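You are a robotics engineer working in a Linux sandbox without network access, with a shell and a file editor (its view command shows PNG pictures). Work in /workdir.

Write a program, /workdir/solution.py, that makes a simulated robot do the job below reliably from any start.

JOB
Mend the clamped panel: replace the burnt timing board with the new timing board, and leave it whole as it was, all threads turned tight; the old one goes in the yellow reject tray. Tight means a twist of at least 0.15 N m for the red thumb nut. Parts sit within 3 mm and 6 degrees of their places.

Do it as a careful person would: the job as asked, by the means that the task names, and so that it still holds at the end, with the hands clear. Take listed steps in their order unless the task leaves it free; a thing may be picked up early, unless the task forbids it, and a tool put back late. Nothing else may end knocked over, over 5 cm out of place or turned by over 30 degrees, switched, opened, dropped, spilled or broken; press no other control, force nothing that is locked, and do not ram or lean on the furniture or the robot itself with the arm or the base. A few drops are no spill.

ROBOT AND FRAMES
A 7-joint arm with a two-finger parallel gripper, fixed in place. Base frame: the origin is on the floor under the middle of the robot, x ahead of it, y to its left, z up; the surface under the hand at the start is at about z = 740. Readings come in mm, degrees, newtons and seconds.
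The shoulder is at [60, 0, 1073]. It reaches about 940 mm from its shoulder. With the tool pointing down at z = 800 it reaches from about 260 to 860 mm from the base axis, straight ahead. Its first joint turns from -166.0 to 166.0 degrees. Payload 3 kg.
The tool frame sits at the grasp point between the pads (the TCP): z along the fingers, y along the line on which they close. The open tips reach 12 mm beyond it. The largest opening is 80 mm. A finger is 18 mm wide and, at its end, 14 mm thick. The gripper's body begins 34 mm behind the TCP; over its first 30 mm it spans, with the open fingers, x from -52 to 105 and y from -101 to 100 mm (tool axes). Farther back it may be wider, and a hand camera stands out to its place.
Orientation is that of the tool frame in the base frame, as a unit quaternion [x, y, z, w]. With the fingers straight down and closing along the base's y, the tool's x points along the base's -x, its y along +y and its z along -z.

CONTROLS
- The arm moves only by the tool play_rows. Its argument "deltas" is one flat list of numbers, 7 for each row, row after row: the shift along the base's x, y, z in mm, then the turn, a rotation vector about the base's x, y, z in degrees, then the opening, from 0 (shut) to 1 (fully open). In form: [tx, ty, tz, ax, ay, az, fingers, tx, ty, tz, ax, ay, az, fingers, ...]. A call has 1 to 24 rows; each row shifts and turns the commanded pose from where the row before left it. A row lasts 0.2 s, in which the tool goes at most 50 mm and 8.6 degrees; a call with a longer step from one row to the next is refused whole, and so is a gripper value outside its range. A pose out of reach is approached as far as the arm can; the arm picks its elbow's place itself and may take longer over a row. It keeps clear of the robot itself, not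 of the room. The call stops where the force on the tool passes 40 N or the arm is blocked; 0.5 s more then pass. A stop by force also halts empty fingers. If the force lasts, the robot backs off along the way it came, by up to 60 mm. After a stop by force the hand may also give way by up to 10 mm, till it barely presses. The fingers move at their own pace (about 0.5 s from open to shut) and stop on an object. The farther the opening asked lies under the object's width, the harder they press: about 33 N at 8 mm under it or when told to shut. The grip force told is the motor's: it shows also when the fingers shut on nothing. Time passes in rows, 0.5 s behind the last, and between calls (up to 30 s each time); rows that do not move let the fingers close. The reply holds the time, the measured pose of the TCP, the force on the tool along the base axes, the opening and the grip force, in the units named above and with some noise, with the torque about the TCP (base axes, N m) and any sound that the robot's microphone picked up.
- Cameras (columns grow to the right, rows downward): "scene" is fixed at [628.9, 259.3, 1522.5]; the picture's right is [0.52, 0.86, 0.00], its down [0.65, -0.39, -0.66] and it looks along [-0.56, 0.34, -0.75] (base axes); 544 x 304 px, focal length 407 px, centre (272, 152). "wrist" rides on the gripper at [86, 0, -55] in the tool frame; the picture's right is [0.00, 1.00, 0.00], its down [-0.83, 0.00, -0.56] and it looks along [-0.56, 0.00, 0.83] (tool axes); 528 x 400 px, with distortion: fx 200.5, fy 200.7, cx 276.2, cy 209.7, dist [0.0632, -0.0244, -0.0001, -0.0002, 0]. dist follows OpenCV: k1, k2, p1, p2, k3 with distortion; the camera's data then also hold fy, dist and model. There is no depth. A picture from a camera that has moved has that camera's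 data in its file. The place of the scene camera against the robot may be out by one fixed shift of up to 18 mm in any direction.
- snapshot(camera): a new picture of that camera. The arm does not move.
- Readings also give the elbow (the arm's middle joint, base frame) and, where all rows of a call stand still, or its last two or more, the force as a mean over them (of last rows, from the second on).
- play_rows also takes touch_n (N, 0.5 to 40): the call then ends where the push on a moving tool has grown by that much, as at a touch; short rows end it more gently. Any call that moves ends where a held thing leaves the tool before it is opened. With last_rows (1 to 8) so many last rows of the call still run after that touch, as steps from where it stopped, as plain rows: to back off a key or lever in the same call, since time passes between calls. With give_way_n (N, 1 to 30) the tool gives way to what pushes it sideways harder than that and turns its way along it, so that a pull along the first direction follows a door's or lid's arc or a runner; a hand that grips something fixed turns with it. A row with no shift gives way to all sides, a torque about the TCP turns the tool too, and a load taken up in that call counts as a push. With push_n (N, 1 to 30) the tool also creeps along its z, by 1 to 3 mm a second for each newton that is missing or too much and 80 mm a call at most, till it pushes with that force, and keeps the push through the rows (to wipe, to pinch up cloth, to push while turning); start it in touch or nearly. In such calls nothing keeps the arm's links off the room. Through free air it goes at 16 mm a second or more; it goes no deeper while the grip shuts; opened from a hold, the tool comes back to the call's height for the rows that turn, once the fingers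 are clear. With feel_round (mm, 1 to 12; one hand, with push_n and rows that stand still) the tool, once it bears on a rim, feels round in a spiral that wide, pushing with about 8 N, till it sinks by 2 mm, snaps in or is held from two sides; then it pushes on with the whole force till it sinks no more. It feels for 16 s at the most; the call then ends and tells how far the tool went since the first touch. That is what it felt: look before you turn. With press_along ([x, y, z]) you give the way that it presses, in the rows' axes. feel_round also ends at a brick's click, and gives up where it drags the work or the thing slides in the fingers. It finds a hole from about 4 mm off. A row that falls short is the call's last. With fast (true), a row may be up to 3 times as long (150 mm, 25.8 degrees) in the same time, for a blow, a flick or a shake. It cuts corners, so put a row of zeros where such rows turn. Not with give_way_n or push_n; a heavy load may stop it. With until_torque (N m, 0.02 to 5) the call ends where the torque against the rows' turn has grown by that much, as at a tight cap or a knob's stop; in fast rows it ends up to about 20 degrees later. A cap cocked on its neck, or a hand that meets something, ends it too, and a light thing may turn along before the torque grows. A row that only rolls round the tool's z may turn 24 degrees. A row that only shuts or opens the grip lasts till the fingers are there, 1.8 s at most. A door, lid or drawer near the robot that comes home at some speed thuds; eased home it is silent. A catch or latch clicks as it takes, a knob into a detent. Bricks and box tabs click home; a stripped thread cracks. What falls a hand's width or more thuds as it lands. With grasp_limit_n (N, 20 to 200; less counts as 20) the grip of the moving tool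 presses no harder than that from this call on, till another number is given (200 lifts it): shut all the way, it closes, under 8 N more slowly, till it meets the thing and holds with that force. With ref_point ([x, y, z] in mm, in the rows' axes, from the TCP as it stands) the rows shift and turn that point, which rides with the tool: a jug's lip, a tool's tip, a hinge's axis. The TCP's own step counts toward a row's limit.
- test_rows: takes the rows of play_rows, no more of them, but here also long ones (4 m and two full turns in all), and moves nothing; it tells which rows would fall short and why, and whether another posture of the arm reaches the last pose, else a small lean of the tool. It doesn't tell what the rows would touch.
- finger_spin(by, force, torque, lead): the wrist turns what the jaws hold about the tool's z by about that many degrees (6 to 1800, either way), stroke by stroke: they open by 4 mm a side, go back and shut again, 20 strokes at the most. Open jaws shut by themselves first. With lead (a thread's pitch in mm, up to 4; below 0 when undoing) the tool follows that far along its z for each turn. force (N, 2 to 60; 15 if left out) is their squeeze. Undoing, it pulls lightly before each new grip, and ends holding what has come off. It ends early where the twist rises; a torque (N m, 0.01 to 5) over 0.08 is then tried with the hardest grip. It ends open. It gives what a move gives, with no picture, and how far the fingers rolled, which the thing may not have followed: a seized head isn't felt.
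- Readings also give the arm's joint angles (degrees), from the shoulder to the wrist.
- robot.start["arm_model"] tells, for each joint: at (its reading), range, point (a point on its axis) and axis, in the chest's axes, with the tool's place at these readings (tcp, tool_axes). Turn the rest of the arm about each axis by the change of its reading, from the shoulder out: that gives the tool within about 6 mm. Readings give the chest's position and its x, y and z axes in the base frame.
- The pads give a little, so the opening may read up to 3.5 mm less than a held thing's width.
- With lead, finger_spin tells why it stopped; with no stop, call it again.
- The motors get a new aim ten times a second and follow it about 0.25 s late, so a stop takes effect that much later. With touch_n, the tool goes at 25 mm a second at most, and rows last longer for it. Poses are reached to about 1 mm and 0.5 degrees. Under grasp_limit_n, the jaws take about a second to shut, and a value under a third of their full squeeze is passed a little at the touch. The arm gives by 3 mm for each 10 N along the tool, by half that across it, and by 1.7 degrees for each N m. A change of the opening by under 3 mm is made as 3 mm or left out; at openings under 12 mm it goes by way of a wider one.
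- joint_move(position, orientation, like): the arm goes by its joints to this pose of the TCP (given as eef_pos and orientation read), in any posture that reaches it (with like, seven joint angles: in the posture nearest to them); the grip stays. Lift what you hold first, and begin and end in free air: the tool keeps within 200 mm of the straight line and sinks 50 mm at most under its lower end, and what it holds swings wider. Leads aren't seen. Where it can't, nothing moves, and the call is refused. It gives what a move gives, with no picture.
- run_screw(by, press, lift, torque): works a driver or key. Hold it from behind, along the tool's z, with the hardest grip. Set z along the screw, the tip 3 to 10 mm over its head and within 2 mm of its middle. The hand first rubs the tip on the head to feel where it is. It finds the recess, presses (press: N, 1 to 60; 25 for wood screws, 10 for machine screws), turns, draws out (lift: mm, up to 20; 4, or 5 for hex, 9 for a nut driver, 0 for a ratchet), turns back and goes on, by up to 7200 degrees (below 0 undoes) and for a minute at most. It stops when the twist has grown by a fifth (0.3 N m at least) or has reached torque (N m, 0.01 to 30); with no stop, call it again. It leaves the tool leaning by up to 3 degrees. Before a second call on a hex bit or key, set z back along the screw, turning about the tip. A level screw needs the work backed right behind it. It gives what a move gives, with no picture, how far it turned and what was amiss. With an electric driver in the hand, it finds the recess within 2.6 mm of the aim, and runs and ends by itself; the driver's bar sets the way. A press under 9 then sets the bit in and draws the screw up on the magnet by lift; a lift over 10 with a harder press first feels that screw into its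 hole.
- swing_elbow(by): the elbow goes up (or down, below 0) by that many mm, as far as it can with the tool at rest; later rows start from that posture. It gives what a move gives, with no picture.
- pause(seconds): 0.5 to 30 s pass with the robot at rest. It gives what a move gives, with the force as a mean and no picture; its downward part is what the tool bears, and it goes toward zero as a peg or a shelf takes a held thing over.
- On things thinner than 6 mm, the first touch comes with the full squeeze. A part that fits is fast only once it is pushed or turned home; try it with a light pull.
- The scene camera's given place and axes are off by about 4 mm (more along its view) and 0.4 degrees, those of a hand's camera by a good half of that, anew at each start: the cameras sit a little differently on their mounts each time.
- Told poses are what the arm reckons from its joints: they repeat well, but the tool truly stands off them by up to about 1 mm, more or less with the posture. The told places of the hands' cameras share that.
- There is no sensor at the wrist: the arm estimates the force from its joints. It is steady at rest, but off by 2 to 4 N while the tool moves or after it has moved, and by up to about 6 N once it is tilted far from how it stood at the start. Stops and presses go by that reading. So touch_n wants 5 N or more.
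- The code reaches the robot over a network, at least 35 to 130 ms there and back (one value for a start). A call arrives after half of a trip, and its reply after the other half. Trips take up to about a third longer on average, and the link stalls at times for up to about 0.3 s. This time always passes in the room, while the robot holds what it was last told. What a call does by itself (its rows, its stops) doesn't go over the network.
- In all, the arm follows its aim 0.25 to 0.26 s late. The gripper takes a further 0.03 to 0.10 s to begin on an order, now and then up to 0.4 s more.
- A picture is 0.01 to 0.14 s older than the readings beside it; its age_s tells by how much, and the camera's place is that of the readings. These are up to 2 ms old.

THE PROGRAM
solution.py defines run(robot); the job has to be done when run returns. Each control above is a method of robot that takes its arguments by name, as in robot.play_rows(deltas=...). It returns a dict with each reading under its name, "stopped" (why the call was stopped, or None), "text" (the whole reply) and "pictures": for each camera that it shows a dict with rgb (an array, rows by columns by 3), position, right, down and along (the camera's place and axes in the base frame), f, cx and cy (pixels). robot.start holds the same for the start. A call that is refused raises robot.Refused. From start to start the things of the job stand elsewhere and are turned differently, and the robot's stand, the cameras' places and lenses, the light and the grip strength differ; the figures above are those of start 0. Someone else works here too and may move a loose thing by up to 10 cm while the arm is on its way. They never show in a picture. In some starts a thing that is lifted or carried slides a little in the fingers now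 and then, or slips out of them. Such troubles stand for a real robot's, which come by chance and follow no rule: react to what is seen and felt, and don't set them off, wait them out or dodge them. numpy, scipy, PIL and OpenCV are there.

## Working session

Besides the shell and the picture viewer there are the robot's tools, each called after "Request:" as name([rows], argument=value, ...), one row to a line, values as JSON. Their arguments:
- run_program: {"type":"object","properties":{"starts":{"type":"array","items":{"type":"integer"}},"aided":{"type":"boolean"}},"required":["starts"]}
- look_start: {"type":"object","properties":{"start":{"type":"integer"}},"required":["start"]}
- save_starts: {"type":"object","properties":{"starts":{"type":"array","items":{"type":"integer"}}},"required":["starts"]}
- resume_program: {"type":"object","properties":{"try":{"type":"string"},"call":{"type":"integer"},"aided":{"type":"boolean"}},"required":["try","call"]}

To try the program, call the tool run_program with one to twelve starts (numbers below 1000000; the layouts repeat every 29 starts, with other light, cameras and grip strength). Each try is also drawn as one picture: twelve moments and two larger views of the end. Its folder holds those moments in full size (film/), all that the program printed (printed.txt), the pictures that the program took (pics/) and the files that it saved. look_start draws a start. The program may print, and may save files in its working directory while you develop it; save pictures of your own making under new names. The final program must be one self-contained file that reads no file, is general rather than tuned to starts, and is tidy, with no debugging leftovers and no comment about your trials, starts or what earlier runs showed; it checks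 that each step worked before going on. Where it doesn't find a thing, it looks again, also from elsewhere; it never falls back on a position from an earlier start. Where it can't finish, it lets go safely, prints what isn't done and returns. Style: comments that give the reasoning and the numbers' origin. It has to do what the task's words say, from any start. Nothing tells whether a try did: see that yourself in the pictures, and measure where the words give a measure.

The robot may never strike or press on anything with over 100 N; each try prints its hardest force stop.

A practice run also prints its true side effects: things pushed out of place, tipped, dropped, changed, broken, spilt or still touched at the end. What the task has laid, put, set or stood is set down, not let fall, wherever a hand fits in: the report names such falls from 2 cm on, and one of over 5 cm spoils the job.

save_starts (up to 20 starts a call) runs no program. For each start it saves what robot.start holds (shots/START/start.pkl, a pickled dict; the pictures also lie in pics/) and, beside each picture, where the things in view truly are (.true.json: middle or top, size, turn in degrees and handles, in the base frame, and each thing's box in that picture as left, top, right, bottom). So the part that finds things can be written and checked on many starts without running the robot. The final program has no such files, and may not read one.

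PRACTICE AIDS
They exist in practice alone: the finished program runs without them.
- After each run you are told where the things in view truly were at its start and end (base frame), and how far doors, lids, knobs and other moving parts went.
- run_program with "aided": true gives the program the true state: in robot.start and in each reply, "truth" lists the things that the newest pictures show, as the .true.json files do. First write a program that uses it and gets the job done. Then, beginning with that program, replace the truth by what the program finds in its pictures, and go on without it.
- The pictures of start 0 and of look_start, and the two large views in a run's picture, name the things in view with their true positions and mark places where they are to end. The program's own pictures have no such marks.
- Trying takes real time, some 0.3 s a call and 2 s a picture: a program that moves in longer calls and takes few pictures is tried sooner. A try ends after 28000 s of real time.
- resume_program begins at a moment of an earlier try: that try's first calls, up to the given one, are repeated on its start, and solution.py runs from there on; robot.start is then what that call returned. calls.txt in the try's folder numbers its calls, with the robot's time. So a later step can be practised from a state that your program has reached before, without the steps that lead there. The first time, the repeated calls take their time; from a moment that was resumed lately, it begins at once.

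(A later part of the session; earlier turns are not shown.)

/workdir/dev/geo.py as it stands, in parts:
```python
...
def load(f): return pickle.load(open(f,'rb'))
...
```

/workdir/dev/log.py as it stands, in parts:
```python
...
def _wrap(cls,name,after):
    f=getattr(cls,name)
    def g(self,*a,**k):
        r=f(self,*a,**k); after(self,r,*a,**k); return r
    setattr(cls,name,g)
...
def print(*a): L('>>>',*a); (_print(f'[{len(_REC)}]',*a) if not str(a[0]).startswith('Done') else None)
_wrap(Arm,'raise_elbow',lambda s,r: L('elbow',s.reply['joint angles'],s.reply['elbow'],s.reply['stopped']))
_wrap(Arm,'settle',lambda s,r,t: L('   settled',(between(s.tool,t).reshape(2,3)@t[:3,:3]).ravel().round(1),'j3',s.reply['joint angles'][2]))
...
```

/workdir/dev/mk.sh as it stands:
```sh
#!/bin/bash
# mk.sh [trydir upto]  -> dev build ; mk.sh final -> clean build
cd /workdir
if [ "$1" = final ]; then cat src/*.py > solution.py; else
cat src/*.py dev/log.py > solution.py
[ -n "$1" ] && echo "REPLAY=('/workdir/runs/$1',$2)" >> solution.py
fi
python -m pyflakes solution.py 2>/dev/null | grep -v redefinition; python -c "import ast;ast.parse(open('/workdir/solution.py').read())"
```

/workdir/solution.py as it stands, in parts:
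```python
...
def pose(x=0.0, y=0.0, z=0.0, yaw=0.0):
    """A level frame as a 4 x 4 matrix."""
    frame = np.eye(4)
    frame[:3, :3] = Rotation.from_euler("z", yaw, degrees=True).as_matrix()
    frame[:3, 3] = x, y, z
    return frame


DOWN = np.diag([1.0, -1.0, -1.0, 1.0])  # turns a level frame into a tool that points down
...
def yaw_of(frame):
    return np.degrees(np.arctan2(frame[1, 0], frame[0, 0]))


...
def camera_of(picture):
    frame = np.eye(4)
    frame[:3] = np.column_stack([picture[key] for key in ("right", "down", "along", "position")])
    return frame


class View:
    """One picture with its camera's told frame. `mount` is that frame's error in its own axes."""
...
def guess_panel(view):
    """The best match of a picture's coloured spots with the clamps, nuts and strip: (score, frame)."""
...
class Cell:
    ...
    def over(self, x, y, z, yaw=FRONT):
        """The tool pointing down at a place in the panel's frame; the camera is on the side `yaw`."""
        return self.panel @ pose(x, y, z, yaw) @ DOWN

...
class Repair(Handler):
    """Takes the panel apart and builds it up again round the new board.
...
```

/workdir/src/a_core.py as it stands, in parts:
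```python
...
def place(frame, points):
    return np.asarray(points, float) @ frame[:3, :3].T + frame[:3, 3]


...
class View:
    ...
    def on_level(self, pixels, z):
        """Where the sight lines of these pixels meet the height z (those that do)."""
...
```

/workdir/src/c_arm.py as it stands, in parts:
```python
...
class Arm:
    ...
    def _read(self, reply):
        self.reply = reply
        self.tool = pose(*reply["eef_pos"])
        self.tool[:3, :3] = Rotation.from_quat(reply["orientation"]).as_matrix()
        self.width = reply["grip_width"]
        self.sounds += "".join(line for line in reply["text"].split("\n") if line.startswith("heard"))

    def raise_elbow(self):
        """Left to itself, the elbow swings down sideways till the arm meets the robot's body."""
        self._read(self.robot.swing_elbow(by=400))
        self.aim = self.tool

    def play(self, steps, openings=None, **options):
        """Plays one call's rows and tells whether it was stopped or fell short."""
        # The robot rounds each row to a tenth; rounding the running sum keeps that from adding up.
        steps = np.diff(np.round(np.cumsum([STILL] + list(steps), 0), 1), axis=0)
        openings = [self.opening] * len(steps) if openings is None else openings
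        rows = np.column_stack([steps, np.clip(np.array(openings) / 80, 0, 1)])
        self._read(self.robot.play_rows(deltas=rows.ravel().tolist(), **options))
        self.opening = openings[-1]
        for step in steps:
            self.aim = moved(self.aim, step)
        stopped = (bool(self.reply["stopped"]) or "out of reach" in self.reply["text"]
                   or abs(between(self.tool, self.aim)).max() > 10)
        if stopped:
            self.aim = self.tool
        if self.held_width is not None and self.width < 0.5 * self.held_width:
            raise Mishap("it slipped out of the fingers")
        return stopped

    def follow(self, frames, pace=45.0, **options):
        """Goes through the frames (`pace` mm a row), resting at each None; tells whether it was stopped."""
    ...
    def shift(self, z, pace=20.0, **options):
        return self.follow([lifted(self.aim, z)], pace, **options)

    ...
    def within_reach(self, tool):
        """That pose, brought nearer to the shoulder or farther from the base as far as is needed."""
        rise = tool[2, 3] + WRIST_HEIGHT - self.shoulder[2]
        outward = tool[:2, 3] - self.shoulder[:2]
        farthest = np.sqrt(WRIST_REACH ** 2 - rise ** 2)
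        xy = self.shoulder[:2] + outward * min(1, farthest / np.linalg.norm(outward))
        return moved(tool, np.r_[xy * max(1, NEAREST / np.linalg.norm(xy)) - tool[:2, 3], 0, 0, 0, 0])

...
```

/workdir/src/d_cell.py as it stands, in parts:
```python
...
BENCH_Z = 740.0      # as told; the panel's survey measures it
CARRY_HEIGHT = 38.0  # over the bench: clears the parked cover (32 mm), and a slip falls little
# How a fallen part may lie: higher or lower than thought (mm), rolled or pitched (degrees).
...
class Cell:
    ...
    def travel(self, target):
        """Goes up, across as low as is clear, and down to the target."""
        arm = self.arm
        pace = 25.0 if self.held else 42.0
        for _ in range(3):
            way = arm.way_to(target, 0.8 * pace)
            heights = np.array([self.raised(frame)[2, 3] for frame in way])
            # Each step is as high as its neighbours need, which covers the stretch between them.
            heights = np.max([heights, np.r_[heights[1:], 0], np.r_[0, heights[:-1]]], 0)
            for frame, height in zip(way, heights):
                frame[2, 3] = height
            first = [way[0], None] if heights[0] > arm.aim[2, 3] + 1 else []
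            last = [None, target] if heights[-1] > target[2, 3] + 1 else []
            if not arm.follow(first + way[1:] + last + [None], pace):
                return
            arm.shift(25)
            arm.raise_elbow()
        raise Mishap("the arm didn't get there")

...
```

```bash
cd /workdir; ls shots | tr '\n' ' '; cat > /tmp/a.py <<'E'
import pickle,glob,numpy as np,json,os
np.set_printoptions(precision=0,suppress=True,linewidth=200)
for d in sorted(glob.glob('shots/*'),key=lambda s:int(s.split('/')[1])):
    s=pickle.load(open(d+'/start.pkl','rb'))
    tj=glob.glob(d+'/pics/*scene*.true.json')
    T=json.load(open(tj[0])); T=T if isinstance(T,list) else T.get('things',T)
    o={t['name']:t for t in T}
    pan=[t for t in T if 'panel' in t['name']]
    lf=[t for t in T if 'leaf' in t['name'] or 'manual' in t['name'] or 'sheet' in t['name']]
    print(d[6:],np.array(s['eef_pos']),np.array(s['joint angles']),[np.array(p.get('centre',p.get('top'))) for p in pan[:1]],[p.get('yaw') for p in pan[:1]],[np.array(p.get('centre',p.get('top'))) for p in lf[:1]])
print([t['name'] for t in T])
print(s['arm_model'])
E
python /tmp/a.py
```

```text
0 1 10 11 12 13 14 15 16 17 18 19 2 3 4 5 6 7 8 9 0 [ 124.  361. 1064.] [ 78. -32.   2. 151.   1.  61.  79.] [] [] []
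1 [ 366.  280. 1090.] [ 42. -24.   1. 141.   0.  63.  42.] [] [] []
2 [ 439.   93. 1037.] [ 12. -25.   1. 150.   1.  56.  13.] [] [] []
3 [-115.  497. 1038.] [ 92.  -2.  17. 125.   0.  56. 109.] [] [] []
4 [ 340.  346. 1099.] [ 50. -19.   0. 135.   0.  64.  51.] [] [] []
5 [ 117.  544. 1086.] [ 83.  -1.   1. 117.   0.  63.  84.] [] [] []
6 [-138.  364. 1111.] [ 55. -44.  52. 136.  34.  77.  89.] [] [] []
7 [ 105.  381. 1045.] [ 77. -28.   6. 150.   4.  57.  80.] [] [] []
8 [ 218.  323. 1008.] [ 63. -29.   1. 157.   1.  52.  64.] [] [] []
9 [ -50.  482. 1093.] [ 43. -18.  56. 126.  16.  65.  90.] [] [] []
10 [ 188.  459. 1010.] [ 74.  -8.   0. 137.   0.  51.  74.] [] [] []
11 [ -68.  372. 1061.] [ 93. -27.  15. 147.   8.  60. 102.] [] [] []
12 [  -6.  417. 1079.] [ 60. -28.  36. 140.  17.  64.  85.] [] [] []
13 [-252.  336. 1052.] [ 57. -41.  67. 134.  40.  70. 102.] [] [] []
14 [ 369.  421. 1058.] [ 53.  -4.   0. 125.   0.  59.  54.] [] [] []
15 [ 277.  436. 1020.] [ 64.  -7.   0. 134.   0.  52.  64.] [] [] []
16 [  -2.  470. 1063.] [ 51. -17.  44. 133.  14.  60.  87.] [] [] []
17 [ 369.  421. 1021.] [ 53.  -1.   0. 128.   0.  53.  54.] [] [] []
18 [ 374.  131. 1024.] [ 22. -34.   1. 159.   0.  56.  22.] [] [] []
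19 [ 354.  136. 1099.] [ 58. -48. -28. 152. -21.  74.  45.] [] [] []
['new timing board', 'shield cover', 'amber cable link', 'red thumb nut', 'red thumb nut', 'yellow reject tray']
{'at': [57.7, -48.21, -27.66, 151.89, -21.09, 73.95, 44.57], 'range': [[-164.0, 164.0], [-99.0, 99.0], [-164.0, 164.0], [6.0, 174.0], [-164.0, 164.0], [-33.0, 179.0], [-209.0, 119.0]], 'point': [[60.0, 0.0, 0.0], [60.0, 0.0, 0.0], [-65.9, -199.1, 210.6], [-7.5, -178.4, 265.1], [291.5, 74.2, 232.8], [291.5, 74.2, 232.8], [354.2, 135.9, 125.7]], 'axis': [[0.0, 0.0, 1.0], [-0.8452, 0.5344, 0.0], [-0.3984, -0.6302, 0.6664], [-0.5834, 0.7348, 0.3461], [0.6849, 0.6741, -0.2767], [-0.7014, 0.7128, 0.0003], [-0.0004, 0.0, -1.0]], 'slides': [False, False, False, False, False, False, False], 'tcp': [354.1, 135.9, 25.7], 'tool_axes': [[-1.0, 0.0006, 0.0004], [0.0006, 1.0, 0.0], [-0.0004, 0.0, -1.0]]}
```

```bash
cd /workdir; grep -E "hold check|holds|slid" runs/017_start10/log.txt | sed 's/  */ /g' | cut -c1-170 | tail -32
```

```text
[497 679s] hold check right cable link doubt 0.7 sight [ 0.4 0.4 14.9 0. 3.3] TRUE in hand [ 0.5 -0.1 10.8] yaw 0 tilt 0
[513 702s] holds shield cover g 0 w 29.5 in [-12.8 0.3 30.7] sight [-12.8 0.3 30.7 -90.2 2.1] TRUE in hand [ 8.9 -0.3 16.8] yaw 90 tilt 3
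[516 708s] hold check shield cover doubt 0.0 sight [-12.7 0.2 30.7 -90.1 2.3] TRUE in hand [ 9.5 -1.2 16.3] yaw 90 tilt 1
[580 780s] hold check shield cover doubt 0.0 sight [-12.8 0.1 30.7 -90.1 2.3] TRUE in hand [ 9. -0.3 16. ] yaw 90 tilt 1
[594 797s] holds left thumb nut g 0 w 25.0 in [-0.6 0.3 15. ] sight [-1.3 0.3 14.6 -0. 0.1] TRUE in hand [-0.8 -1. 8. ] yaw 46 tilt 0
[597 805s] hold check left thumb nut doubt 0.5 sight [-1.3 0.3 14.6 -0. 0.1] TRUE in hand [0.4 0.8 7.8] yaw 46 tilt 0
[666 878s] hold check left thumb nut doubt 1.3 sight [-1.3 0.3 14.6 -0. 0.1] TRUE in hand [0. 0. 8.6] yaw 48 tilt 0
[666 878s] >>> While trying to tighten the left thumb nut: the left thumb nut has slid in the fingers.
[680 899s] holds left thumb nut g 0 w 25.0 in [ 0.2 0.2 15.5] sight [-0.3 0.2 15.3 0. 0.2] TRUE in hand [ 0.2 -0.8 9. ] yaw 48 tilt 0
[683 907s] hold check left thumb nut doubt 0.2 sight [-0.3 0.2 15.3 0. 0.2] TRUE in hand [ 0.7 -0.1 9.3] yaw 48 tilt 0
[749 976s] hold check left thumb nut doubt 1.7 sight [-0.3 0.2 15.3 0. 0.2] TRUE in hand [ 1.1 0.2 10.8] yaw 50 tilt 1
[749 976s] >>> While trying to tighten the left thumb nut: the left thumb nut has slid in the fingers.
[764 998s] holds left thumb nut g 0 w 25.0 in [ 0.5 0.2 15.4] sight [-0.9 0.2 14.9 0. 0.1] TRUE in hand [ 0.3 -0.8 7.4] yaw 51 tilt 0
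[767 1006s] hold check left thumb nut doubt 0.7 sight [-0.9 0.2 14.9 0. 0.1] TRUE in hand [1.4 0.1 7.7] yaw 50 tilt 1
[829 1075s] hold check left thumb nut doubt 2.0 sight [-0.9 0.2 14.9 0. 0.1] TRUE in hand [1.8 0.5 9.6] yaw 53 tilt 0
[829 1075s] >>> While trying to tighten the left thumb nut: the left thumb nut has slid in the fingers.
[844 1097s] holds left thumb nut g 0 w 24.8 in [ 0.7 0.2 15.2] sight [-0.3 0.2 15. -0. 0.2] TRUE in hand [-0.8 -1. 8.1] yaw 54 tilt 1
[847 1105s] hold check left thumb nut doubt 0.1 sight [-0.3 0.2 15. -0. 0.2] TRUE in hand [0.5 0.8 8.9] yaw 54 tilt 1
[912 1174s] hold check left thumb nut doubt 2.2 sight [-0.3 0.2 15. -0. 0.2] TRUE in hand [ 1.4 0. 10.3] yaw 59 tilt 0
[912 1174s] >>> While trying to tighten the left thumb nut: the left thumb nut has slid in the fingers.
[926 1194s] holds left thumb nut g 0 w 24.1 in [ 0.2 0.2 15.7] sight [ 0. 0.2 15.7 0. 0.2] TRUE in hand [-1.3 -0.8 9.6] yaw 60 tilt 0
[929 1202s] hold check left thumb nut doubt 0.2 sight [ 0. 0.2 15.7 0. 0.2] TRUE in hand [0.5 0.7 9.7] yaw 60 tilt 0
[993 1268s] hold check left thumb nut doubt 1.4 sight [ 0. 0.2 15.7 0. 0.2] TRUE in hand [ 1.2 1.1 10.9] yaw 67 tilt 1
[993 1268s] >>> While trying to tighten the left thumb nut: the left thumb nut has slid in the fingers.
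[1008 1292s] holds left thumb nut g 0 w 23.4 in [ 0.4 0.2 15.6] sight [-0.5 0.2 15.4 0. 0.3] TRUE in hand [ 0.1 -0.6 8.4] yaw 68 tilt 0
[1011 1300s] hold check left thumb nut doubt 0.3 sight [-0.5 0.2 15.4 0. 0.3] TRUE in hand [0.5 0.3 8.7] yaw 68 tilt 0
[1076 1367s] hold check left thumb nut doubt 1.4 sight [-0.5 0.2 15.4 0. 0.3] TRUE in hand [ 1.5 0.6 10. ] yaw 68 tilt 0
[1076 1367s] >>> While trying to tighten the left thumb nut: the left thumb nut has slid in the fingers.
[1090 1388s] holds left thumb nut g 0 w 23.4 in [-0.1 0.2 15.7] sight [-0.5 0.2 15.5 0. 0.1] TRUE in hand [-0.2 -0.6 9.1] yaw 67 tilt 0
[1093 1396s] hold check left thumb nut doubt 0.2 sight [-0.5 0.2 15.5 0. 0.1] TRUE in hand [0.5 0.5 9.2] yaw 67 tilt 0
[1160 1467s] hold check left thumb nut doubt 1.5 sight [-0.5 0.2 15.5 0. 0.1] TRUE in hand [ 0.7 0.5 10.7] yaw 67 tilt 0
[1160 1467s] >>> While trying to tighten the left thumb nut: the left thumb nut has slid in the fingers.
```

```bash
cd /workdir; cat > /tmp/a.py <<'E'
import pickle,glob,numpy as np
np.set_printoptions(precision=0,suppress=True,linewidth=220)
for d in sorted(glob.glob('runs/01[567]*')):
    try: R=pickle.load(open(d+'/rec.pkl','rb'))['rec']
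    except Exception as e: print(d,e); continue
    J=np.array([r[2]['joint angles'] for r in R if 'joint angles' in r[2]]); E=np.array([r[2]['elbow'] for r in R if 'elbow' in r[2]])
    print(d[5:],len(J),'min',J.min(0),'max',J.max(0),'elbow z',E[:,2].min(), 'j3',J[::max(1,len(J)//10),2])
E
python /tmp/a.py
```

```text
015_start0 268 min [  27.   -6.  -10.   80.  -48.    6. -127.] max [100.  60.  39. 155.   7.  60.  40.] elbow z 1168.0 j3 [-1.  6. 10. 29. 33. 36. 18. 21. 35. 28. 30.]
015_start1 406 min [   8.   -4.   -4.   88.  -39.    6. -117.] max [ 56.  53.  39. 153.  21.  64.  51.] elbow z 1200.0 j3 [ 2.  9.  8. 26. 11. 17. 16. 35. 35. 21. 25.]
015_start2 225 min [  12.   18.    6.   30.  -36.   17. -122.] max [ 42.  73.  37. 135.  -5.  80.  50.] elbow z 1086.9 j3 [16. 18. 17. 32. 18. 19. 32. 12. 20.  9. 10.]
015_start3 295 min [  31.    2.   -4.   63.  -38.    8. -134.] max [ 84.  66.  35. 151.   2.  59.  33.] elbow z 1129.0 j3 [ 4.  8. 27. 28. 12.  9. 11. 23. 16.  6. 35.]
016_start10 405 min [  35.   17.    0.   48.  -45.   19. -128.] max [ 85.  71.  43. 135.   0.  76.  40.] elbow z 1108.1 j3 [11. 30. 16. 39. 35. 31. 32. 43. 26. 28. 19.]
016_start13 57 min [ -5. -77.  73. 114.  70. 100.  -1.] max [ -5. -76.  73. 114.  71. 100.  -1.] elbow z 1169.0 j3 [73. 73. 73. 73. 73. 73. 73. 73. 73. 73. 73. 73.]
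016_start14 478 min [  26.    6.    4.   47.  -49.   15. -129.] max [ 77.  67.  45. 142.  -2.  69.  39.] elbow z 1130.2 j3 [14. 27. 28. 43. 33. 34. 34. 21. 43. 28. 41.]
016_start18 408 min [   5.   15.    5.   47.  -36.   18. -118.] max [ 48.  65.  36. 135.  -4.  69.  54.] elbow z 1132.0 j3 [15. 19. 12. 17. 10. 21. 24. 10. 17. 32. 32.]
016_start4 472 min [  26.  -19.  -13.   90.  -52.    7. -114.] max [ 87.  50.  49. 155.   3.  64.  53.] elbow z 1223.0 j3 [-4. 38. 24. 41. 22. 38. 36. 23. 32. 32. 34.]
016_start5 410 min [  33.  -14.  -59.  102.  -10.    2. -144.] max [110.  40.   9. 162.  60.  62.  43.] elbow z 1271.0 j3 [-19.  -9. -11.   7. -14.  -9. -21. -13. -30. -31.]
016_start6 57 min [ -8. -80.  63. 114.  69. 109.  -2.] max [ -8. -80.  63. 114.  69. 110.  -1.] elbow z 1162.9 j3 [63. 63. 63. 63. 63. 63. 63. 63. 63. 63. 63. 63.]
016_start9 445 min [  14.   17.   21.   48.  -62.   21. -121.] max [ 69.  75.  54. 134. -14.  71.  55.] elbow z 1097.0 j3 [51. 52. 42. 42. 49. 45. 42. 30. 49. 36. 46.]
017_start1 1015 min [  -4.  -24.   -4.   91.  -53.    6. -118.] max [ 57.  51.  56. 154.   3.  64.  58.] elbow z 1232.9 j3 [ 1. 30. 21. 27. 27. 37. 40. 44. 47. 52. 44.]
017_start10 1068 min [  34.   -8.    0.   48.  -46.   18. -129.] max [ 85.  71.  46. 137.   0.  69.  74.] elbow z 1108.9 j3 [ 0. 37. 34. 34. 34. 21. 43. 43. 44. 44. 44.]
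017_start13 85 min [ -5. -76.  48. 114.  18.  59.  -1.] max [ 82. -21.  73. 137.  70.  99. 119.] elbow z 1172.0 j3 [48. 73. 73. 73. 73. 73. 73. 73. 73. 73. 73.]
017_start6 85 min [ -8. -79.  50. 114.  32.  76.  -1.] max [ 58. -42.  64. 136.  69. 108.  91.] elbow z 1167.2 j3 [50. 64. 64. 64. 64. 64. 64. 64. 64. 64. 64.]
017_start7 904 min [  27.  -28.   -1.   72.  -48.   12. -119.] max [ 95.  54.  49. 150.   4.  61.  80.] elbow z 1198.1 j3 [ 6. 32. 26. 32. 29. 31. 41. 42. 44. 46. 39.]
```

View /workdir/shots/13/pics/000_scene.png

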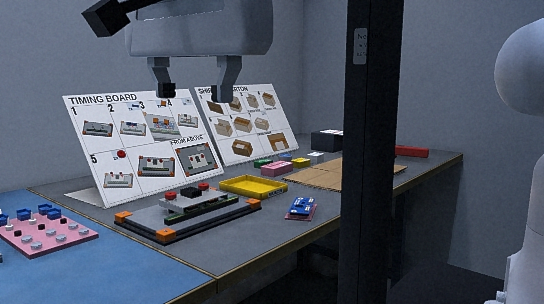

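```bash
cd /workdir; python - <<'E'
import re
p='src/c_arm.py'; s=open(p).read()
old=s[s.index("    def raise_elbow"):s.index("    def play(")]
new='''    def stand_upright(self, height):
        """Brings the elbow over the line to the hand, with the camera toward the robot. From a
        posture with the elbow aside, straight moves can run the arm into the robot's body."""
        self.shift(max(0, height - self.aim[2, 3]), 40)
        x, y, z = self.aim[:3, 3]
        bearing = np.degrees(np.arctan2(y - self.shoulder[1], x - self.shoulder[0]))
        tool = self.within_reach(pose(x, y, z, bearing + 180) @ DOWN)
        self._read(self.robot.joint_move(position=tool[:3, 3].tolist(),
                                         orientation=Rotation.from_matrix(tool[:3, :3]).as_quat().tolist(),
                                         like=[bearing, -15, 0, 135, 0, 60, 0]))
        self.aim = self.tool

'''
s=s.replace(old,new); open(p,'w').write(s)
p='src/d_cell.py'; s=open(p).read()
s=s.replace("            arm.shift(25)\n            arm.raise_elbow()\n","            arm.shift(25)\n")
s=s.replace("        arm.raise_elbow()\n        for view in","        arm.stand_upright(OVERHEAD)\n        for view in")
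s=s.replace("CARRY_HEIGHT = 38.0","OVERHEAD = 1080.0    # the tool's height at which the hand clears all that stands on the bench\nCARRY_HEIGHT = 38.0")
open(p,'w').write(s)
p='dev/log.py'; s=open(p).read()
s=s.replace("_wrap(Arm,'raise_elbow',lambda s,r:","_wrap(Arm,'stand_upright',lambda s,r,h:")
open(p,'w').write(s)
E
dev/mk.sh; cat >> solution.py <<'E'
Repair.steps=(lambda f: lambda s: f(s)[:1])(Repair.steps)
E
```

```text
(no output)
```

Request:
run_program(starts=[6,13,19,8,11], aided=true)

```text
start 6: the program ran to its end; ended at 3 s after 3 calls; force stops 0; side effects: none; picture: runs/018_start6/film.png
truly, at the start (base frame, mm): new timing board middle [330.0, 550.0, 761.0], turned -6.0 degrees; shield cover middle [80.0, 691.0, 789.0], turned 0.0 degrees; red thumb nut middle [33.0, 713.0, 797.0], turned 0.0 degrees; red thumb nut middle [127.0, 713.0, 797.0], turned 0.0 degrees; yellow reject tray top [320.0, 733.0, 744.0], turned 180.0 degrees
truly, at the end (base frame, mm): new timing board middle [330.0, 550.0, 761.0], turned -6.0 degrees; shield cover middle [80.0, 691.0, 789.0], turned 0.0 degrees; red thumb nut middle [33.0, 713.0, 797.0], turned 0.0 degrees; red thumb nut middle [127.0, 713.0, 797.0], turned 0.0 degrees; yellow reject tray top [320.0, 733.0, 744.0], turned 180.0 degrees
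[2] Stopped: it found no way there; nothing moved. Not done: find the panel and the parts.
end

start 13: the program ran to its end; ended at 3 s after 4 calls; force stops 0; side effects: none; picture: runs/018_start13/film.png
truly, at the start (base frame, mm): new timing board middle [214.0, 527.0, 761.0], turned 27.0 degrees; shield cover middle [30.0, 691.0, 789.0], turned 0.0 degrees; amber cable link middle [0.0, 673.0, 780.0], turned 0.0 degrees; amber cable link middle [60.0, 673.0, 780.0], turned 0.0 degrees; red thumb nut middle [-17.0, 713.0, 797.0], turned 0.0 degrees; red thumb nut middle [77.0, 713.0, 797.0], turned 0.0 degrees; yellow reject tray top [270.0, 733.0, 744.0], turned 180.0 degrees
truly, at the end (base frame, mm): new timing board middle [214.0, 527.0, 761.0], turned 27.0 degrees; shield cover middle [30.0, 691.0, 789.0], turned 0.0 degrees; amber cable link middle [0.0, 673.0, 780.0], turned 0.0 degrees; amber cable link middle [60.0, 673.0, 780.0], turned 0.0 degrees; red thumb nut middle [-17.0, 713.0, 797.0], turned 0.0 degrees; red thumb nut middle [77.0, 713.0, 797.0], turned 0.0 degrees; yellow reject tray top [270.0, 733.0, 744.0], turned 180.0 degrees
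[3] Stopped: it found no way there; nothing moved. Not done: find the panel and the parts.
end

start 19: the program ran to its end; ended at 36 s after 23 calls; force stops 0; side effects: none; picture: runs/018_start19/film.png
truly, at the start (base frame, mm): new timing board middle [426.0, 457.0, 761.0], turned -6.0 degrees; shield cover middle [180.0, 591.0, 789.0], turned 0.0 degrees; amber cable link middle [210.0, 573.0, 780.0], turned 0.0 degrees; red thumb nut middle [133.0, 613.0, 797.0], turned 0.0 degrees; red thumb nut middle [227.0, 613.0, 797.0], turned 0.0 degrees; yellow reject tray top [420.0, 633.0, 744.0], turned -180.0 degrees
truly, at the end (base frame, mm): new timing board middle [426.0, 457.0, 761.0], turned -6.0 degrees; shield cover middle [180.0, 591.0, 789.0], turned 0.0 degrees; red thumb nut middle [133.0, 613.0, 797.0], turned 0.0 degrees; red thumb nut middle [227.0, 613.0, 797.0], turned 0.0 degrees; yellow reject tray top [420.0, 633.0, 744.0], turned -180.0 degrees; board rest middle [426.0, 457.0, 749.0], turned -6.0 degrees; yellow reject tray middle [420.0, 633.0, 751.0], turned 0.0 degrees; small brown carton left bottom flap middle [630.0, 443.0, 748.0], turned to 0.0 degrees (shut 90.0, open 0.0); small brown carton left wall middle [630.0, 523.0, 748.0], turned to 2.0 degrees (shut 90.0, open 0.0); small brown carton left top flap middle [630.0, 603.0, 748.0], turned to 0.0 degrees (shut 90.0, open 0.0)
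truly, parts that move: small brown carton left bottom flap turns from 90 (shut) to 0 (open) degrees: 0 at the start, 0 to 0 on the way, 0 at the end; small brown carton left wall turns from 90 (shut) to 0 (open) degrees: 2 at the start, 2 to 2 on the way, 2 at the end; small brown carton left top flap turns from 90 (shut) to 0 (open) degrees: 0 at the start, 0 to 0 on the way, 0 at the end; small brown carton front bottom flap turns from 90 (shut) to 0 (open) degrees: 0 at the start, 0 to 0 on the way, 0 at the end; small brown carton front top flap turns from 90 (shut) to 0 (open) degrees: 0 at the start, 0 to 0 on the way, 0 at the end
end

start 8: the program ran to its end; ended at 36 s after 24 calls; force stops 0; side effects: none; picture: runs/018_start8/film.png
truly, at the start (base frame, mm): new timing board middle [299.0, 550.0, 761.0], turned 2.0 degrees; shield cover middle [30.0, 641.0, 789.0], turned 0.0 degrees; amber cable link middle [60.0, 623.0, 780.0], turned 0.0 degrees; red thumb nut middle [-17.0, 663.0, 797.0], turned 0.0 degrees; red thumb nut middle [77.0, 663.0, 797.0], turned 0.0 degrees; yellow reject tray top [270.0, 683.0, 744.0], turned 180.0 degrees; board rest middle [299.0, 550.0, 749.0], turned 2.0 degrees; small brown carton left bottom flap middle [480.0, 493.0, 748.0], turned to 0.0 degrees (shut 90.0, open 0.0); small brown carton front bottom flap middle [515.0, 489.0, 742.0], turned to 0.0 degrees (shut 90.0, open 0.0); small brown carton left wall middle [480.0, 573.0, 748.0], turned to 2.0 degrees (shut 90.0, open 0.0); yellow reject tray middle [270.0, 683.0, 751.0], turned 0.0 degrees
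truly, at the end (base frame, mm): new timing board middle [299.0, 550.0, 761.0], turned 2.0 degrees; shield cover middle [30.0, 641.0, 789.0], turned 0.0 degrees; red thumb nut middle [-17.0, 663.0, 797.0], turned 0.0 degrees; red thumb nut middle [77.0, 663.0, 797.0], turned 0.0 degrees; yellow reject tray top [270.0, 683.0, 744.0], turned 180.0 degrees; board rest middle [299.0, 550.0, 749.0], turned 2.0 degrees; yellow reject tray middle [270.0, 683.0, 751.0], turned 0.0 degrees; small brown carton left bottom flap middle [480.0, 493.0, 748.0], turned to 0.0 degrees (shut 90.0, open 0.0); small brown carton left wall middle [480.0, 573.0, 748.0], turned to 2.0 degrees (shut 90.0, open 0.0); small brown carton left top flap middle [480.0, 653.0, 748.0], turned to 0.0 degrees (shut 90.0, open 0.0)
truly, parts that move: small brown carton left bottom flap turns from 90 (shut) to 0 (open) degrees: 0 at the start, 0 to 0 on the way, 0 at the end; small brown carton front bottom flap turns from 90 (shut) to 0 (open) degrees: 0 at the start, 0 to 0 on the way, 0 at the end; small brown carton left wall turns from 90 (shut) to 0 (open) degrees: 2 at the start, 2 to 2 on the way, 2 at the end; small brown carton left top flap turns from 90 (shut) to 0 (open) degrees: 0 at the start, 0 to 0 on the way, 0 at the end; small brown carton front top flap turns from 90 (shut) to 0 (open) degrees: 0 at the start, 0 to 0 on the way, 0 at the end
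end

start 11: the program ran to its end; ended at 36 s after 25 calls; force stops 0; side effects: none; picture: runs/018_start11/film.png
truly, at the start (base frame, mm): new timing board middle [363.0, 584.0, 761.0], turned 5.0 degrees; shield cover middle [80.0, 691.0, 789.0], turned 0.0 degrees; amber cable link middle [50.0, 673.0, 780.0], turned 0.0 degrees; amber cable link middle [110.0, 673.0, 780.0], turned 0.0 degrees; red thumb nut middle [33.0, 713.0, 797.0], turned 0.0 degrees; red thumb nut middle [127.0, 713.0, 797.0], turned 0.0 degrees; yellow reject tray top [320.0, 733.0, 744.0], turned -180.0 degrees
truly, at the end (base frame, mm): new timing board middle [363.0, 584.0, 761.0], turned 5.0 degrees; shield cover middle [80.0, 691.0, 789.0], turned 0.0 degrees; amber cable link middle [50.0, 673.0, 780.0], turned 0.0 degrees; amber cable link middle [110.0, 673.0, 780.0], turned 0.0 degrees; red thumb nut middle [33.0, 713.0, 797.0], turned 0.0 degrees; red thumb nut middle [127.0, 713.0, 797.0], turned 0.0 degrees; yellow reject tray top [320.0, 733.0, 744.0], turned -180.0 degrees; board rest middle [363.0, 584.0, 749.0], turned 5.0 degrees; yellow reject tray middle [320.0, 733.0, 751.0], turned 0.0 degrees; small brown carton left bottom flap middle [530.0, 543.0, 748.0], turned to 0.0 degrees (shut 90.0, open 0.0); small brown carton left wall middle [530.0, 623.0, 748.0], turned to 2.0 degrees (shut 90.0, open 0.0); small brown carton left top flap middle [530.0, 703.0, 748.0], turned to 0.0 degrees (shut 90.0, open 0.0)
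truly, parts that move: small brown carton left bottom flap turns from 90 (shut) to 0 (open) degrees: 0 at the start, 0 to 0 on the way, 0 at the end; small brown carton left wall turns from 90 (shut) to 0 (open) degrees: 2 at the start, 2 to 2 on the way, 2 at the end; small brown carton left top flap turns from 90 (shut) to 0 (open) degrees: 0 at the start, 0 to 0 on the way, 0 at the end; small brown carton front bottom flap turns from 90 (shut) to 0 (open) degrees: 0 at the start, 0 to 0 on the way, 0 at the end; small brown carton front top flap turns from 90 (shut) to 0 (open) degrees: 0 at the start, 0 to 0 on the way, 0 at the end
end
```

```bash
cd /workdir; cat src/*.py > solution.py; cat >> solution.py <<'E'

def run(robot):
    job=Repair(robot); arm=job.arm
    x,y,z=arm.tool[:3,3]
    J=lambda: np.round(arm.reply['joint angles']).astype(int).tolist()
    def jm(tool,like,tag):
        try:
            k={'like':like} if like else {}
            arm._read(robot.joint_move(position=tool[:3,3].tolist(),orientation=Rotation.from_matrix(tool[:3,:3]).as_quat().tolist(),**k)); arm.aim=arm.tool
            print(tag,'ok',J(),arm.reply['eef_pos'],arm.reply['time']); return True
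        except robot.Refused as e:
            print(tag,'refused',str(e)[:60]); return False
    sc=robot.start['pictures']['scene']; score,job.panel=guess_panel(View(sc,camera_of(sc)))
    T=arm.within_reach(job.over(0,-110,340)); b=np.degrees(np.arctan2(T[1,3],T[0,3]-60))
    print(J(),score,T[:3,3].round(),b)
    jm(T,[b,10,0,110,0,55,0],'look like') or jm(T,None,'look any')
E
```

```text
(no output)
```

Request:
run_program(starts=[6,13], aided=true)

```text
start 6: the program ran to its end; ended at 0 s after 2 calls; force stops 0; side effects: none; picture: runs/019_start6/film.png
truly, at the start (base frame, mm): new timing board middle [330.0, 550.0, 761.0], turned -6.0 degrees; shield cover middle [80.0, 691.0, 789.0], turned 0.0 degrees; red thumb nut middle [33.0, 713.0, 797.0], turned 0.0 degrees; red thumb nut middle [127.0, 713.0, 797.0], turned 0.0 degrees; yellow reject tray top [320.0, 733.0, 744.0], turned 180.0 degrees
truly, at the end (base frame, mm): new timing board middle [330.0, 550.0, 761.0], turned -6.0 degrees; shield cover middle [80.0, 691.0, 789.0], turned 0.0 degrees; red thumb nut middle [33.0, 713.0, 797.0], turned 0.0 degrees; red thumb nut middle [127.0, 713.0, 797.0], turned 0.0 degrees; yellow reject tray top [320.0, 733.0, 744.0], turned 180.0 degrees
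[55, -44, 52, 136, 34, 77, 89] 8.0 [  62.  610. 1080.] 89.84264806612808
look like refused it found no way there; nothing moved
look any refused it found no way there; nothing moved

start 13: the program ran to its end; ended at 0 s after 2 calls; force stops 0; side effects: none; picture: runs/019_start13/film.png
truly, at the start (base frame, mm): new timing board middle [214.0, 527.0, 761.0], turned 27.0 degrees; shield cover middle [30.0, 691.0, 789.0], turned 0.0 degrees; amber cable link middle [0.0, 673.0, 780.0], turned 0.0 degrees; amber cable link middle [60.0, 673.0, 780.0], turned 0.0 degrees; red thumb nut middle [-17.0, 713.0, 797.0], turned 0.0 degrees; red thumb nut middle [77.0, 713.0, 797.0], turned 0.0 degrees; yellow reject tray top [270.0, 733.0, 744.0], turned 180.0 degrees
truly, at the end (base frame, mm): new timing board middle [214.0, 527.0, 761.0], turned 27.0 degrees; shield cover middle [30.0, 691.0, 789.0], turned 0.0 degrees; amber cable link middle [0.0, 673.0, 780.0], turned 0.0 degrees; amber cable link middle [60.0, 673.0, 780.0], turned 0.0 degrees; red thumb nut middle [-17.0, 713.0, 797.0], turned 0.0 degrees; red thumb nut middle [77.0, 713.0, 797.0], turned 0.0 degrees; yellow reject tray top [270.0, 733.0, 744.0], turned 180.0 degrees
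[57, -41, 67, 134, 40, 70, 102] 5.32006826295355 [  61.  648. 1080.] 89.94190530098886
look like refused it found no way there; nothing moved
look any refused it found no way there; nothing moved
```

```bash
cd /workdir; ls runs/017_start6 runs/017_start6/film; python - <<'E'
import pickle
R=pickle.load(open('runs/017_start6/rec.pkl','rb'))['rec']
for r in R[:2]: print(r[0],r[2]['text'][:900]); print()
R=pickle.load(open('runs/017_start13/rec.pkl','rb'))['rec']
print(R[0][2]['text'][:400])
E
```

```text
runs/017_start6:
calls.txt
film
film.png
log.txt
pics
printed.txt
rec.pkl
solution.py

runs/017_start6/film:
00_0s.png
01_5s.png
02_11s.png
03_22s.png
04_28s.png
05_33s.png
06_39s.png
07_45s.png
08_50s.png
09_62s.png
10_67s.png
11_72s.png
swing_elbow time: 0.9
eef_pos: [-138.6, 364.0, 1110.7]
orientation: [0.001, 1.0, 0.001, -0.001]
ft_force: [1.6, -0.1, -0.3]
wrist_torque: [0.02, 0.11, 0.06]
grip_width: 79.9
finger_force: 0.1
joint angles: [57.7, -42.4, 50.5, 136.4, 32.5, 76.0, 90.9]
elbow: [-86.8, -113.0, 1341.9]
out of reach, approached as far as the arm can: row 1
chest position: [-0.1, -0.1, 1072.9]
chest axes: [[1.0, 0.0, 0.0], [0.0, 1.0, 0.0], [0.0, 0.0, 1.0]]

play_rows time: 4.6
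eef_pos: [-20.1, 510.3, 1110.5]
orientation: [-0.448, 0.894, 0.0, -0.001]
ft_force: [2.1, 1.0, 0.4]
wrist_torque: [-0.23, 0.19, -0.33]
grip_width: 79.9
finger_force: 0.2
joint angles: [-7.6, -79.3, 64.0, 114.2, 68.6, 108.5, -1.2]
elbow: [-231.2, 114.1, 1167.2]
out of reach, approached as far as the arm can: row 8 (row 8: the arm would meet the robot's body; short by 23.0 mm and 7.0 degrees)
joints allow a turn about the tool's z of: [0.0, 0.0]
chest position: [-0.1, -0.1, 1072.9]
chest axes: [[1.0, -0.0001, 0.0], [0.0001, 1.0, 0.0], [0.0, 0.0, 1.0]]

time: 1.4
eef_pos: [-252.1, 335.9, 1051.5]
orientation: [0.0, 1.0, 0.001, 0.0]
ft_force: [0.8, 1.8, 1.0]
wrist_torque: [-0.33, -0.03, -0.06]
grip_width: 80.0
finger_force: 0.0
joint angles: [82.3, -21.1, 47.9, 136.6, 18.1, 59.1, 118.8]
elbow: [-9.0, -53.0, 1387.8]
out of reach, approached as far as the arm can: row 1
chest position: [0.1, 0.0, 1073.1]
chest axes: [[1.0, 0.0, 0.0001], [0.0, 1.0, 0.
```

View /workdir/runs/017_start6/film.png

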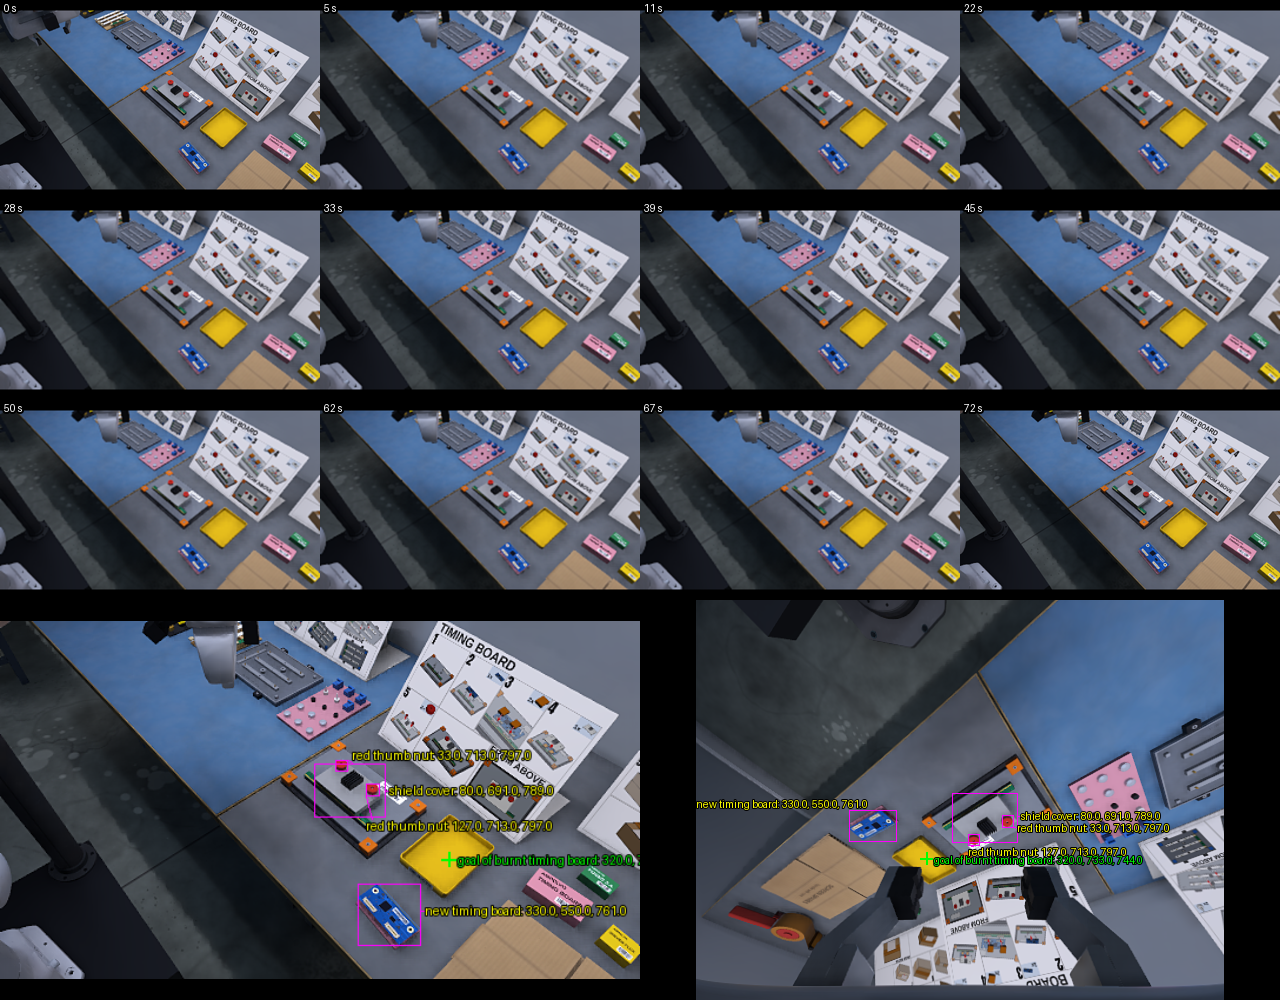

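```bash
cd /workdir; cat > /tmp/a.py <<'E'
exec(open('src/a_core.py').read())
import pickle
np.set_printoptions(precision=0,suppress=True,linewidth=200)
s=pickle.load(open('shots/6/start.pkl','rb')); sc=s['pictures']['scene']; v=View(sc,camera_of(sc))
print('cam',sc['position'],'pole foot',v.on_level([(59.5,200)],740),'base',v.on_level([(20,280)],745))
def fk(m,q):
    T=np.eye(4); pts=[]
    for a,q0,p,ax in zip(q,m['at'],m['point'],m['axis']):
        R=Rotation.from_rotvec(np.array(ax)*(a-q0),degrees=True).as_matrix(); M=np.eye(4); M[:3,:3]=R; M[:3,3]=p-R@p; pts.append(place(T,p)); T=T@M
    return place(T,m['tcp'])+[0,0,1073],pts[3]+[0,0,1073]
m=s['arm_model']
for t in np.linspace(0,1,6): print(*fk(m,np.array(m['at'])*(1-t)+t*np.array([90,10,0,110,0,55,0])))
for k in range(20):
    s=pickle.load(open(f'shots/{k}/start.pkl','rb')); print(k,np.array(s['pictures']['scene']['position']),end='; ')
E
python /tmp/a.py; python - <<'E'
import cv2,numpy as np
ims=[cv2.imread(f'/workdir/shots/{k}/pics/000_scene.png') for k in (3,9,11,12,16,2)]
cv2.imwrite('/workdir/pics/m.png',np.vstack([np.hstack(ims[:3]),np.hstack(ims[3:])]))
E
```

```text
cam [ 527.  205. 1537.] pole foot [[-204.  162.  740.]] base [[-60.  23. 745.]]
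[-139.  364. 1111.] [ -99. -115. 1334.]
[-121.  406. 1155.] [ -46.  -83. 1370.]
[ -85.  458. 1170.] [  -0.  -38. 1392.]
[ -40.  515. 1155.] [  34.   18. 1398.]
[  10.  570. 1111.] [  55.   77. 1390.]
[  60.  616. 1051.] [  60.  136. 1370.]
0 [ 629.  259. 1522.]; 1 [-309.  360. 1144.]; 2 [-222.  443. 1121.]; 3 [ 811.  -91. 1081.]; 4 [ 686.  -72. 1098.]; 5 [ 487. -330. 1477.]; 6 [ 527.  205. 1537.]; 7 [ 730.  370. 1403.]; 8 [-751. -115. 1195.]; 9 [ 682.  356. 1506.]; 10 [ 869.  155. 1084.]; 11 [ 795.  125. 1068.]; 12 [ 687.  -87. 1114.]; 13 [-543.  -26. 1093.]; 14 [-254.  367. 1455.]; 15 [ 776.   46. 1325.]; 16 [ 988.  -77. 1223.]; 17 [ 783.  152. 1054.]; 18 [ 584. -139. 1489.]; 19 [-254.  283. 1562.]; 
```

View /workdir/pics/m.png

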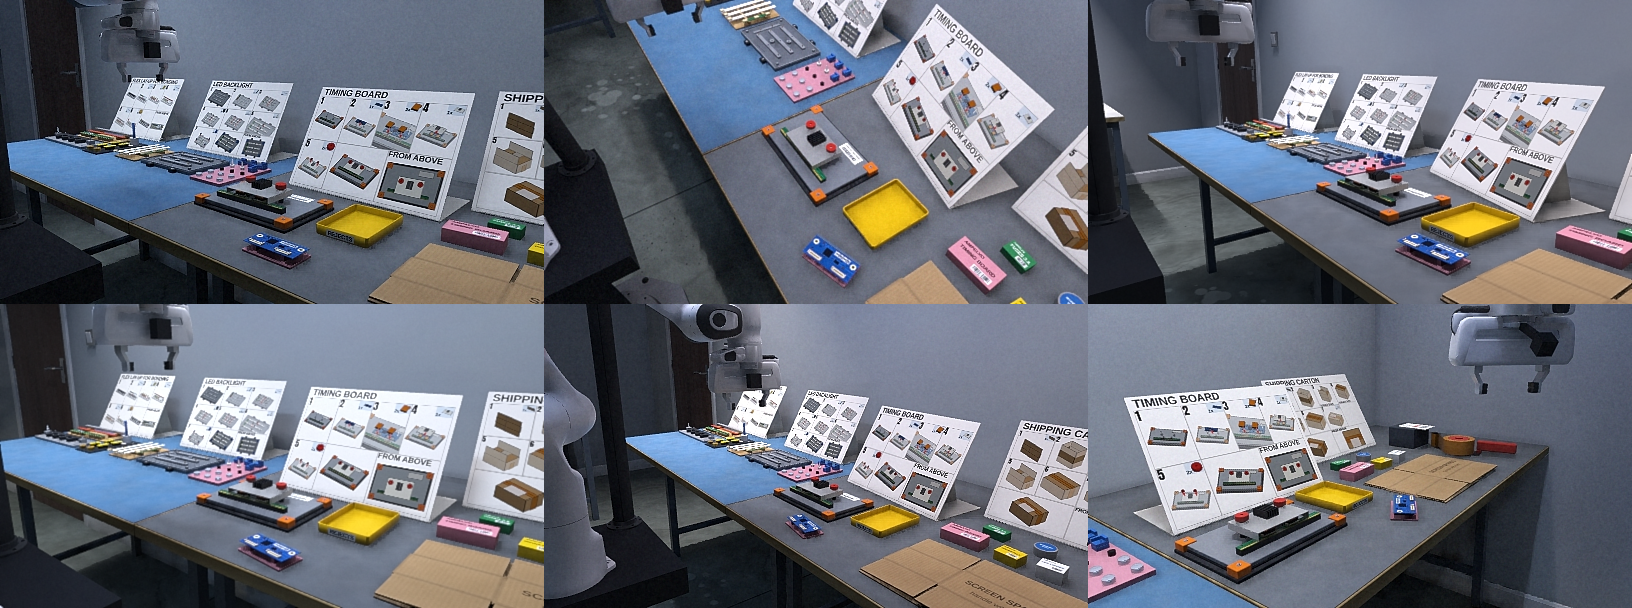

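```bash
cd /workdir; python - <<'E'
p='src/c_arm.py'; s=open(p).read()
old=s[s.index("    def stand_upright"):s.index("    def play(")]
new='''    def stand_upright(self, height):
        """Brings the elbow over the line to the hand, with the camera toward the robot: from a posture
        with the elbow aside, straight moves can run the arm into the pole at the stand's back corner.
        Close to that pole the robot finds no way, so there the hand first swings toward straight ahead."""
        self.shift(max(0, height - self.aim[2, 3]), 40)
        for _ in range(4):
            x, y, z = self.aim[:3, 3]
            bearing = np.degrees(np.arctan2(y - self.shoulder[1], x - self.shoulder[0]))
            tool = self.within_reach(pose(x, y, z, bearing + 180) @ DOWN)
            try:
                self._read(self.robot.joint_move(
                    position=tool[:3, 3].tolist(), like=[bearing, -15, 0, 135, 0, 60, 0],
                    orientation=Rotation.from_matrix(tool[:3, :3]).as_quat().tolist()))
                self.aim = self.tool
                return
            except self.robot.Refused:
                swung = place(pose(yaw=-20 * np.sign(bearing)), (x, y, z))
                self.follow([pose(*swung, yaw_of(self.aim)) @ DOWN])

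'''
s=s.replace(old,new); open(p,'w').write(s)
E
dev/mk.sh; cat >> solution.py <<'E'
Repair.steps=(lambda f: lambda s: f(s)[:1])(Repair.steps)
E
```

```text
(no output)
```

Request:
run_program(starts=[6,13], aided=true)

```text
start 6: the program ran to its end; ended at 76 s after 126 calls; force stops 0; side effects: none; picture: runs/020_start6/film.png
truly, at the start (base frame, mm): new timing board middle [330.0, 550.0, 761.0], turned -6.0 degrees; shield cover middle [80.0, 691.0, 789.0], turned 0.0 degrees; red thumb nut middle [33.0, 713.0, 797.0], turned 0.0 degrees; red thumb nut middle [127.0, 713.0, 797.0], turned 0.0 degrees; yellow reject tray top [320.0, 733.0, 744.0], turned 180.0 degrees
truly, at the end (base frame, mm): new timing board middle [330.0, 550.0, 761.0], turned -6.0 degrees; shield cover middle [80.0, 691.0, 789.0], turned 0.0 degrees; red thumb nut middle [33.0, 713.0, 797.0], turned 0.0 degrees; red thumb nut middle [127.0, 713.0, 797.0], turned 0.0 degrees; yellow reject tray top [320.0, 733.0, 744.0], turned 180.0 degrees; clear lens middle [-138.0, 768.0, 755.0], turned 180.0 degrees; clear lens middle [-182.0, 768.0, 755.0], turned 180.0 degrees
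[12] While trying to find the panel and the parts: the arm didn't get there.
[26] While trying to find the panel and the parts: the arm didn't get there.
[40] While trying to find the panel and the parts: the arm didn't get there.
[54] While trying to find the panel and the parts: the arm didn't get there.
[68] While trying to find the panel and the parts: the arm didn't get there.
[82] While trying to find the panel and the parts: the arm didn't get there.
[96] While trying to find the panel and the parts: the arm didn't get there.
[98] Stopped: it went wrong seven times. Not done: find the panel and the parts.
end

start 13: the program ran to its end; ended at 75 s after 121 calls; force stops 0; side effects: none; picture: runs/020_start13/film.png
truly, at the start (base frame, mm): new timing board middle [214.0, 527.0, 761.0], turned 27.0 degrees; shield cover middle [30.0, 691.0, 789.0], turned 0.0 degrees; amber cable link middle [0.0, 673.0, 780.0], turned 0.0 degrees; amber cable link middle [60.0, 673.0, 780.0], turned 0.0 degrees; red thumb nut middle [-17.0, 713.0, 797.0], turned 0.0 degrees; red thumb nut middle [77.0, 713.0, 797.0], turned 0.0 degrees; yellow reject tray top [270.0, 733.0, 744.0], turned 180.0 degrees
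truly, at the end (base frame, mm): new timing board middle [214.0, 527.0, 761.0], turned 27.0 degrees; shield cover middle [30.0, 691.0, 789.0], turned 0.0 degrees; amber cable link middle [0.0, 673.0, 780.0], turned 0.0 degrees; amber cable link middle [60.0, 673.0, 780.0], turned 0.0 degrees; red thumb nut middle [-17.0, 713.0, 797.0], turned 0.0 degrees; red thumb nut middle [77.0, 713.0, 797.0], turned 0.0 degrees; yellow reject tray top [270.0, 733.0, 744.0], turned 180.0 degrees; board rest middle [214.0, 527.0, 749.0], turned 27.0 degrees
[13] While trying to find the panel and the parts: the arm didn't get there.
[26] While trying to find the panel and the parts: the arm didn't get there.
[39] While trying to find the panel and the parts: the arm didn't get there.
[52] While trying to find the panel and the parts: the arm didn't get there.
[65] While trying to find the panel and the parts: the arm didn't get there.
[78] While trying to find the panel and the parts: the arm didn't get there.
[91] While trying to find the panel and the parts: the arm didn't get there.
[93] Stopped: it went wrong seven times. Not done: find the panel and the parts.
end
```

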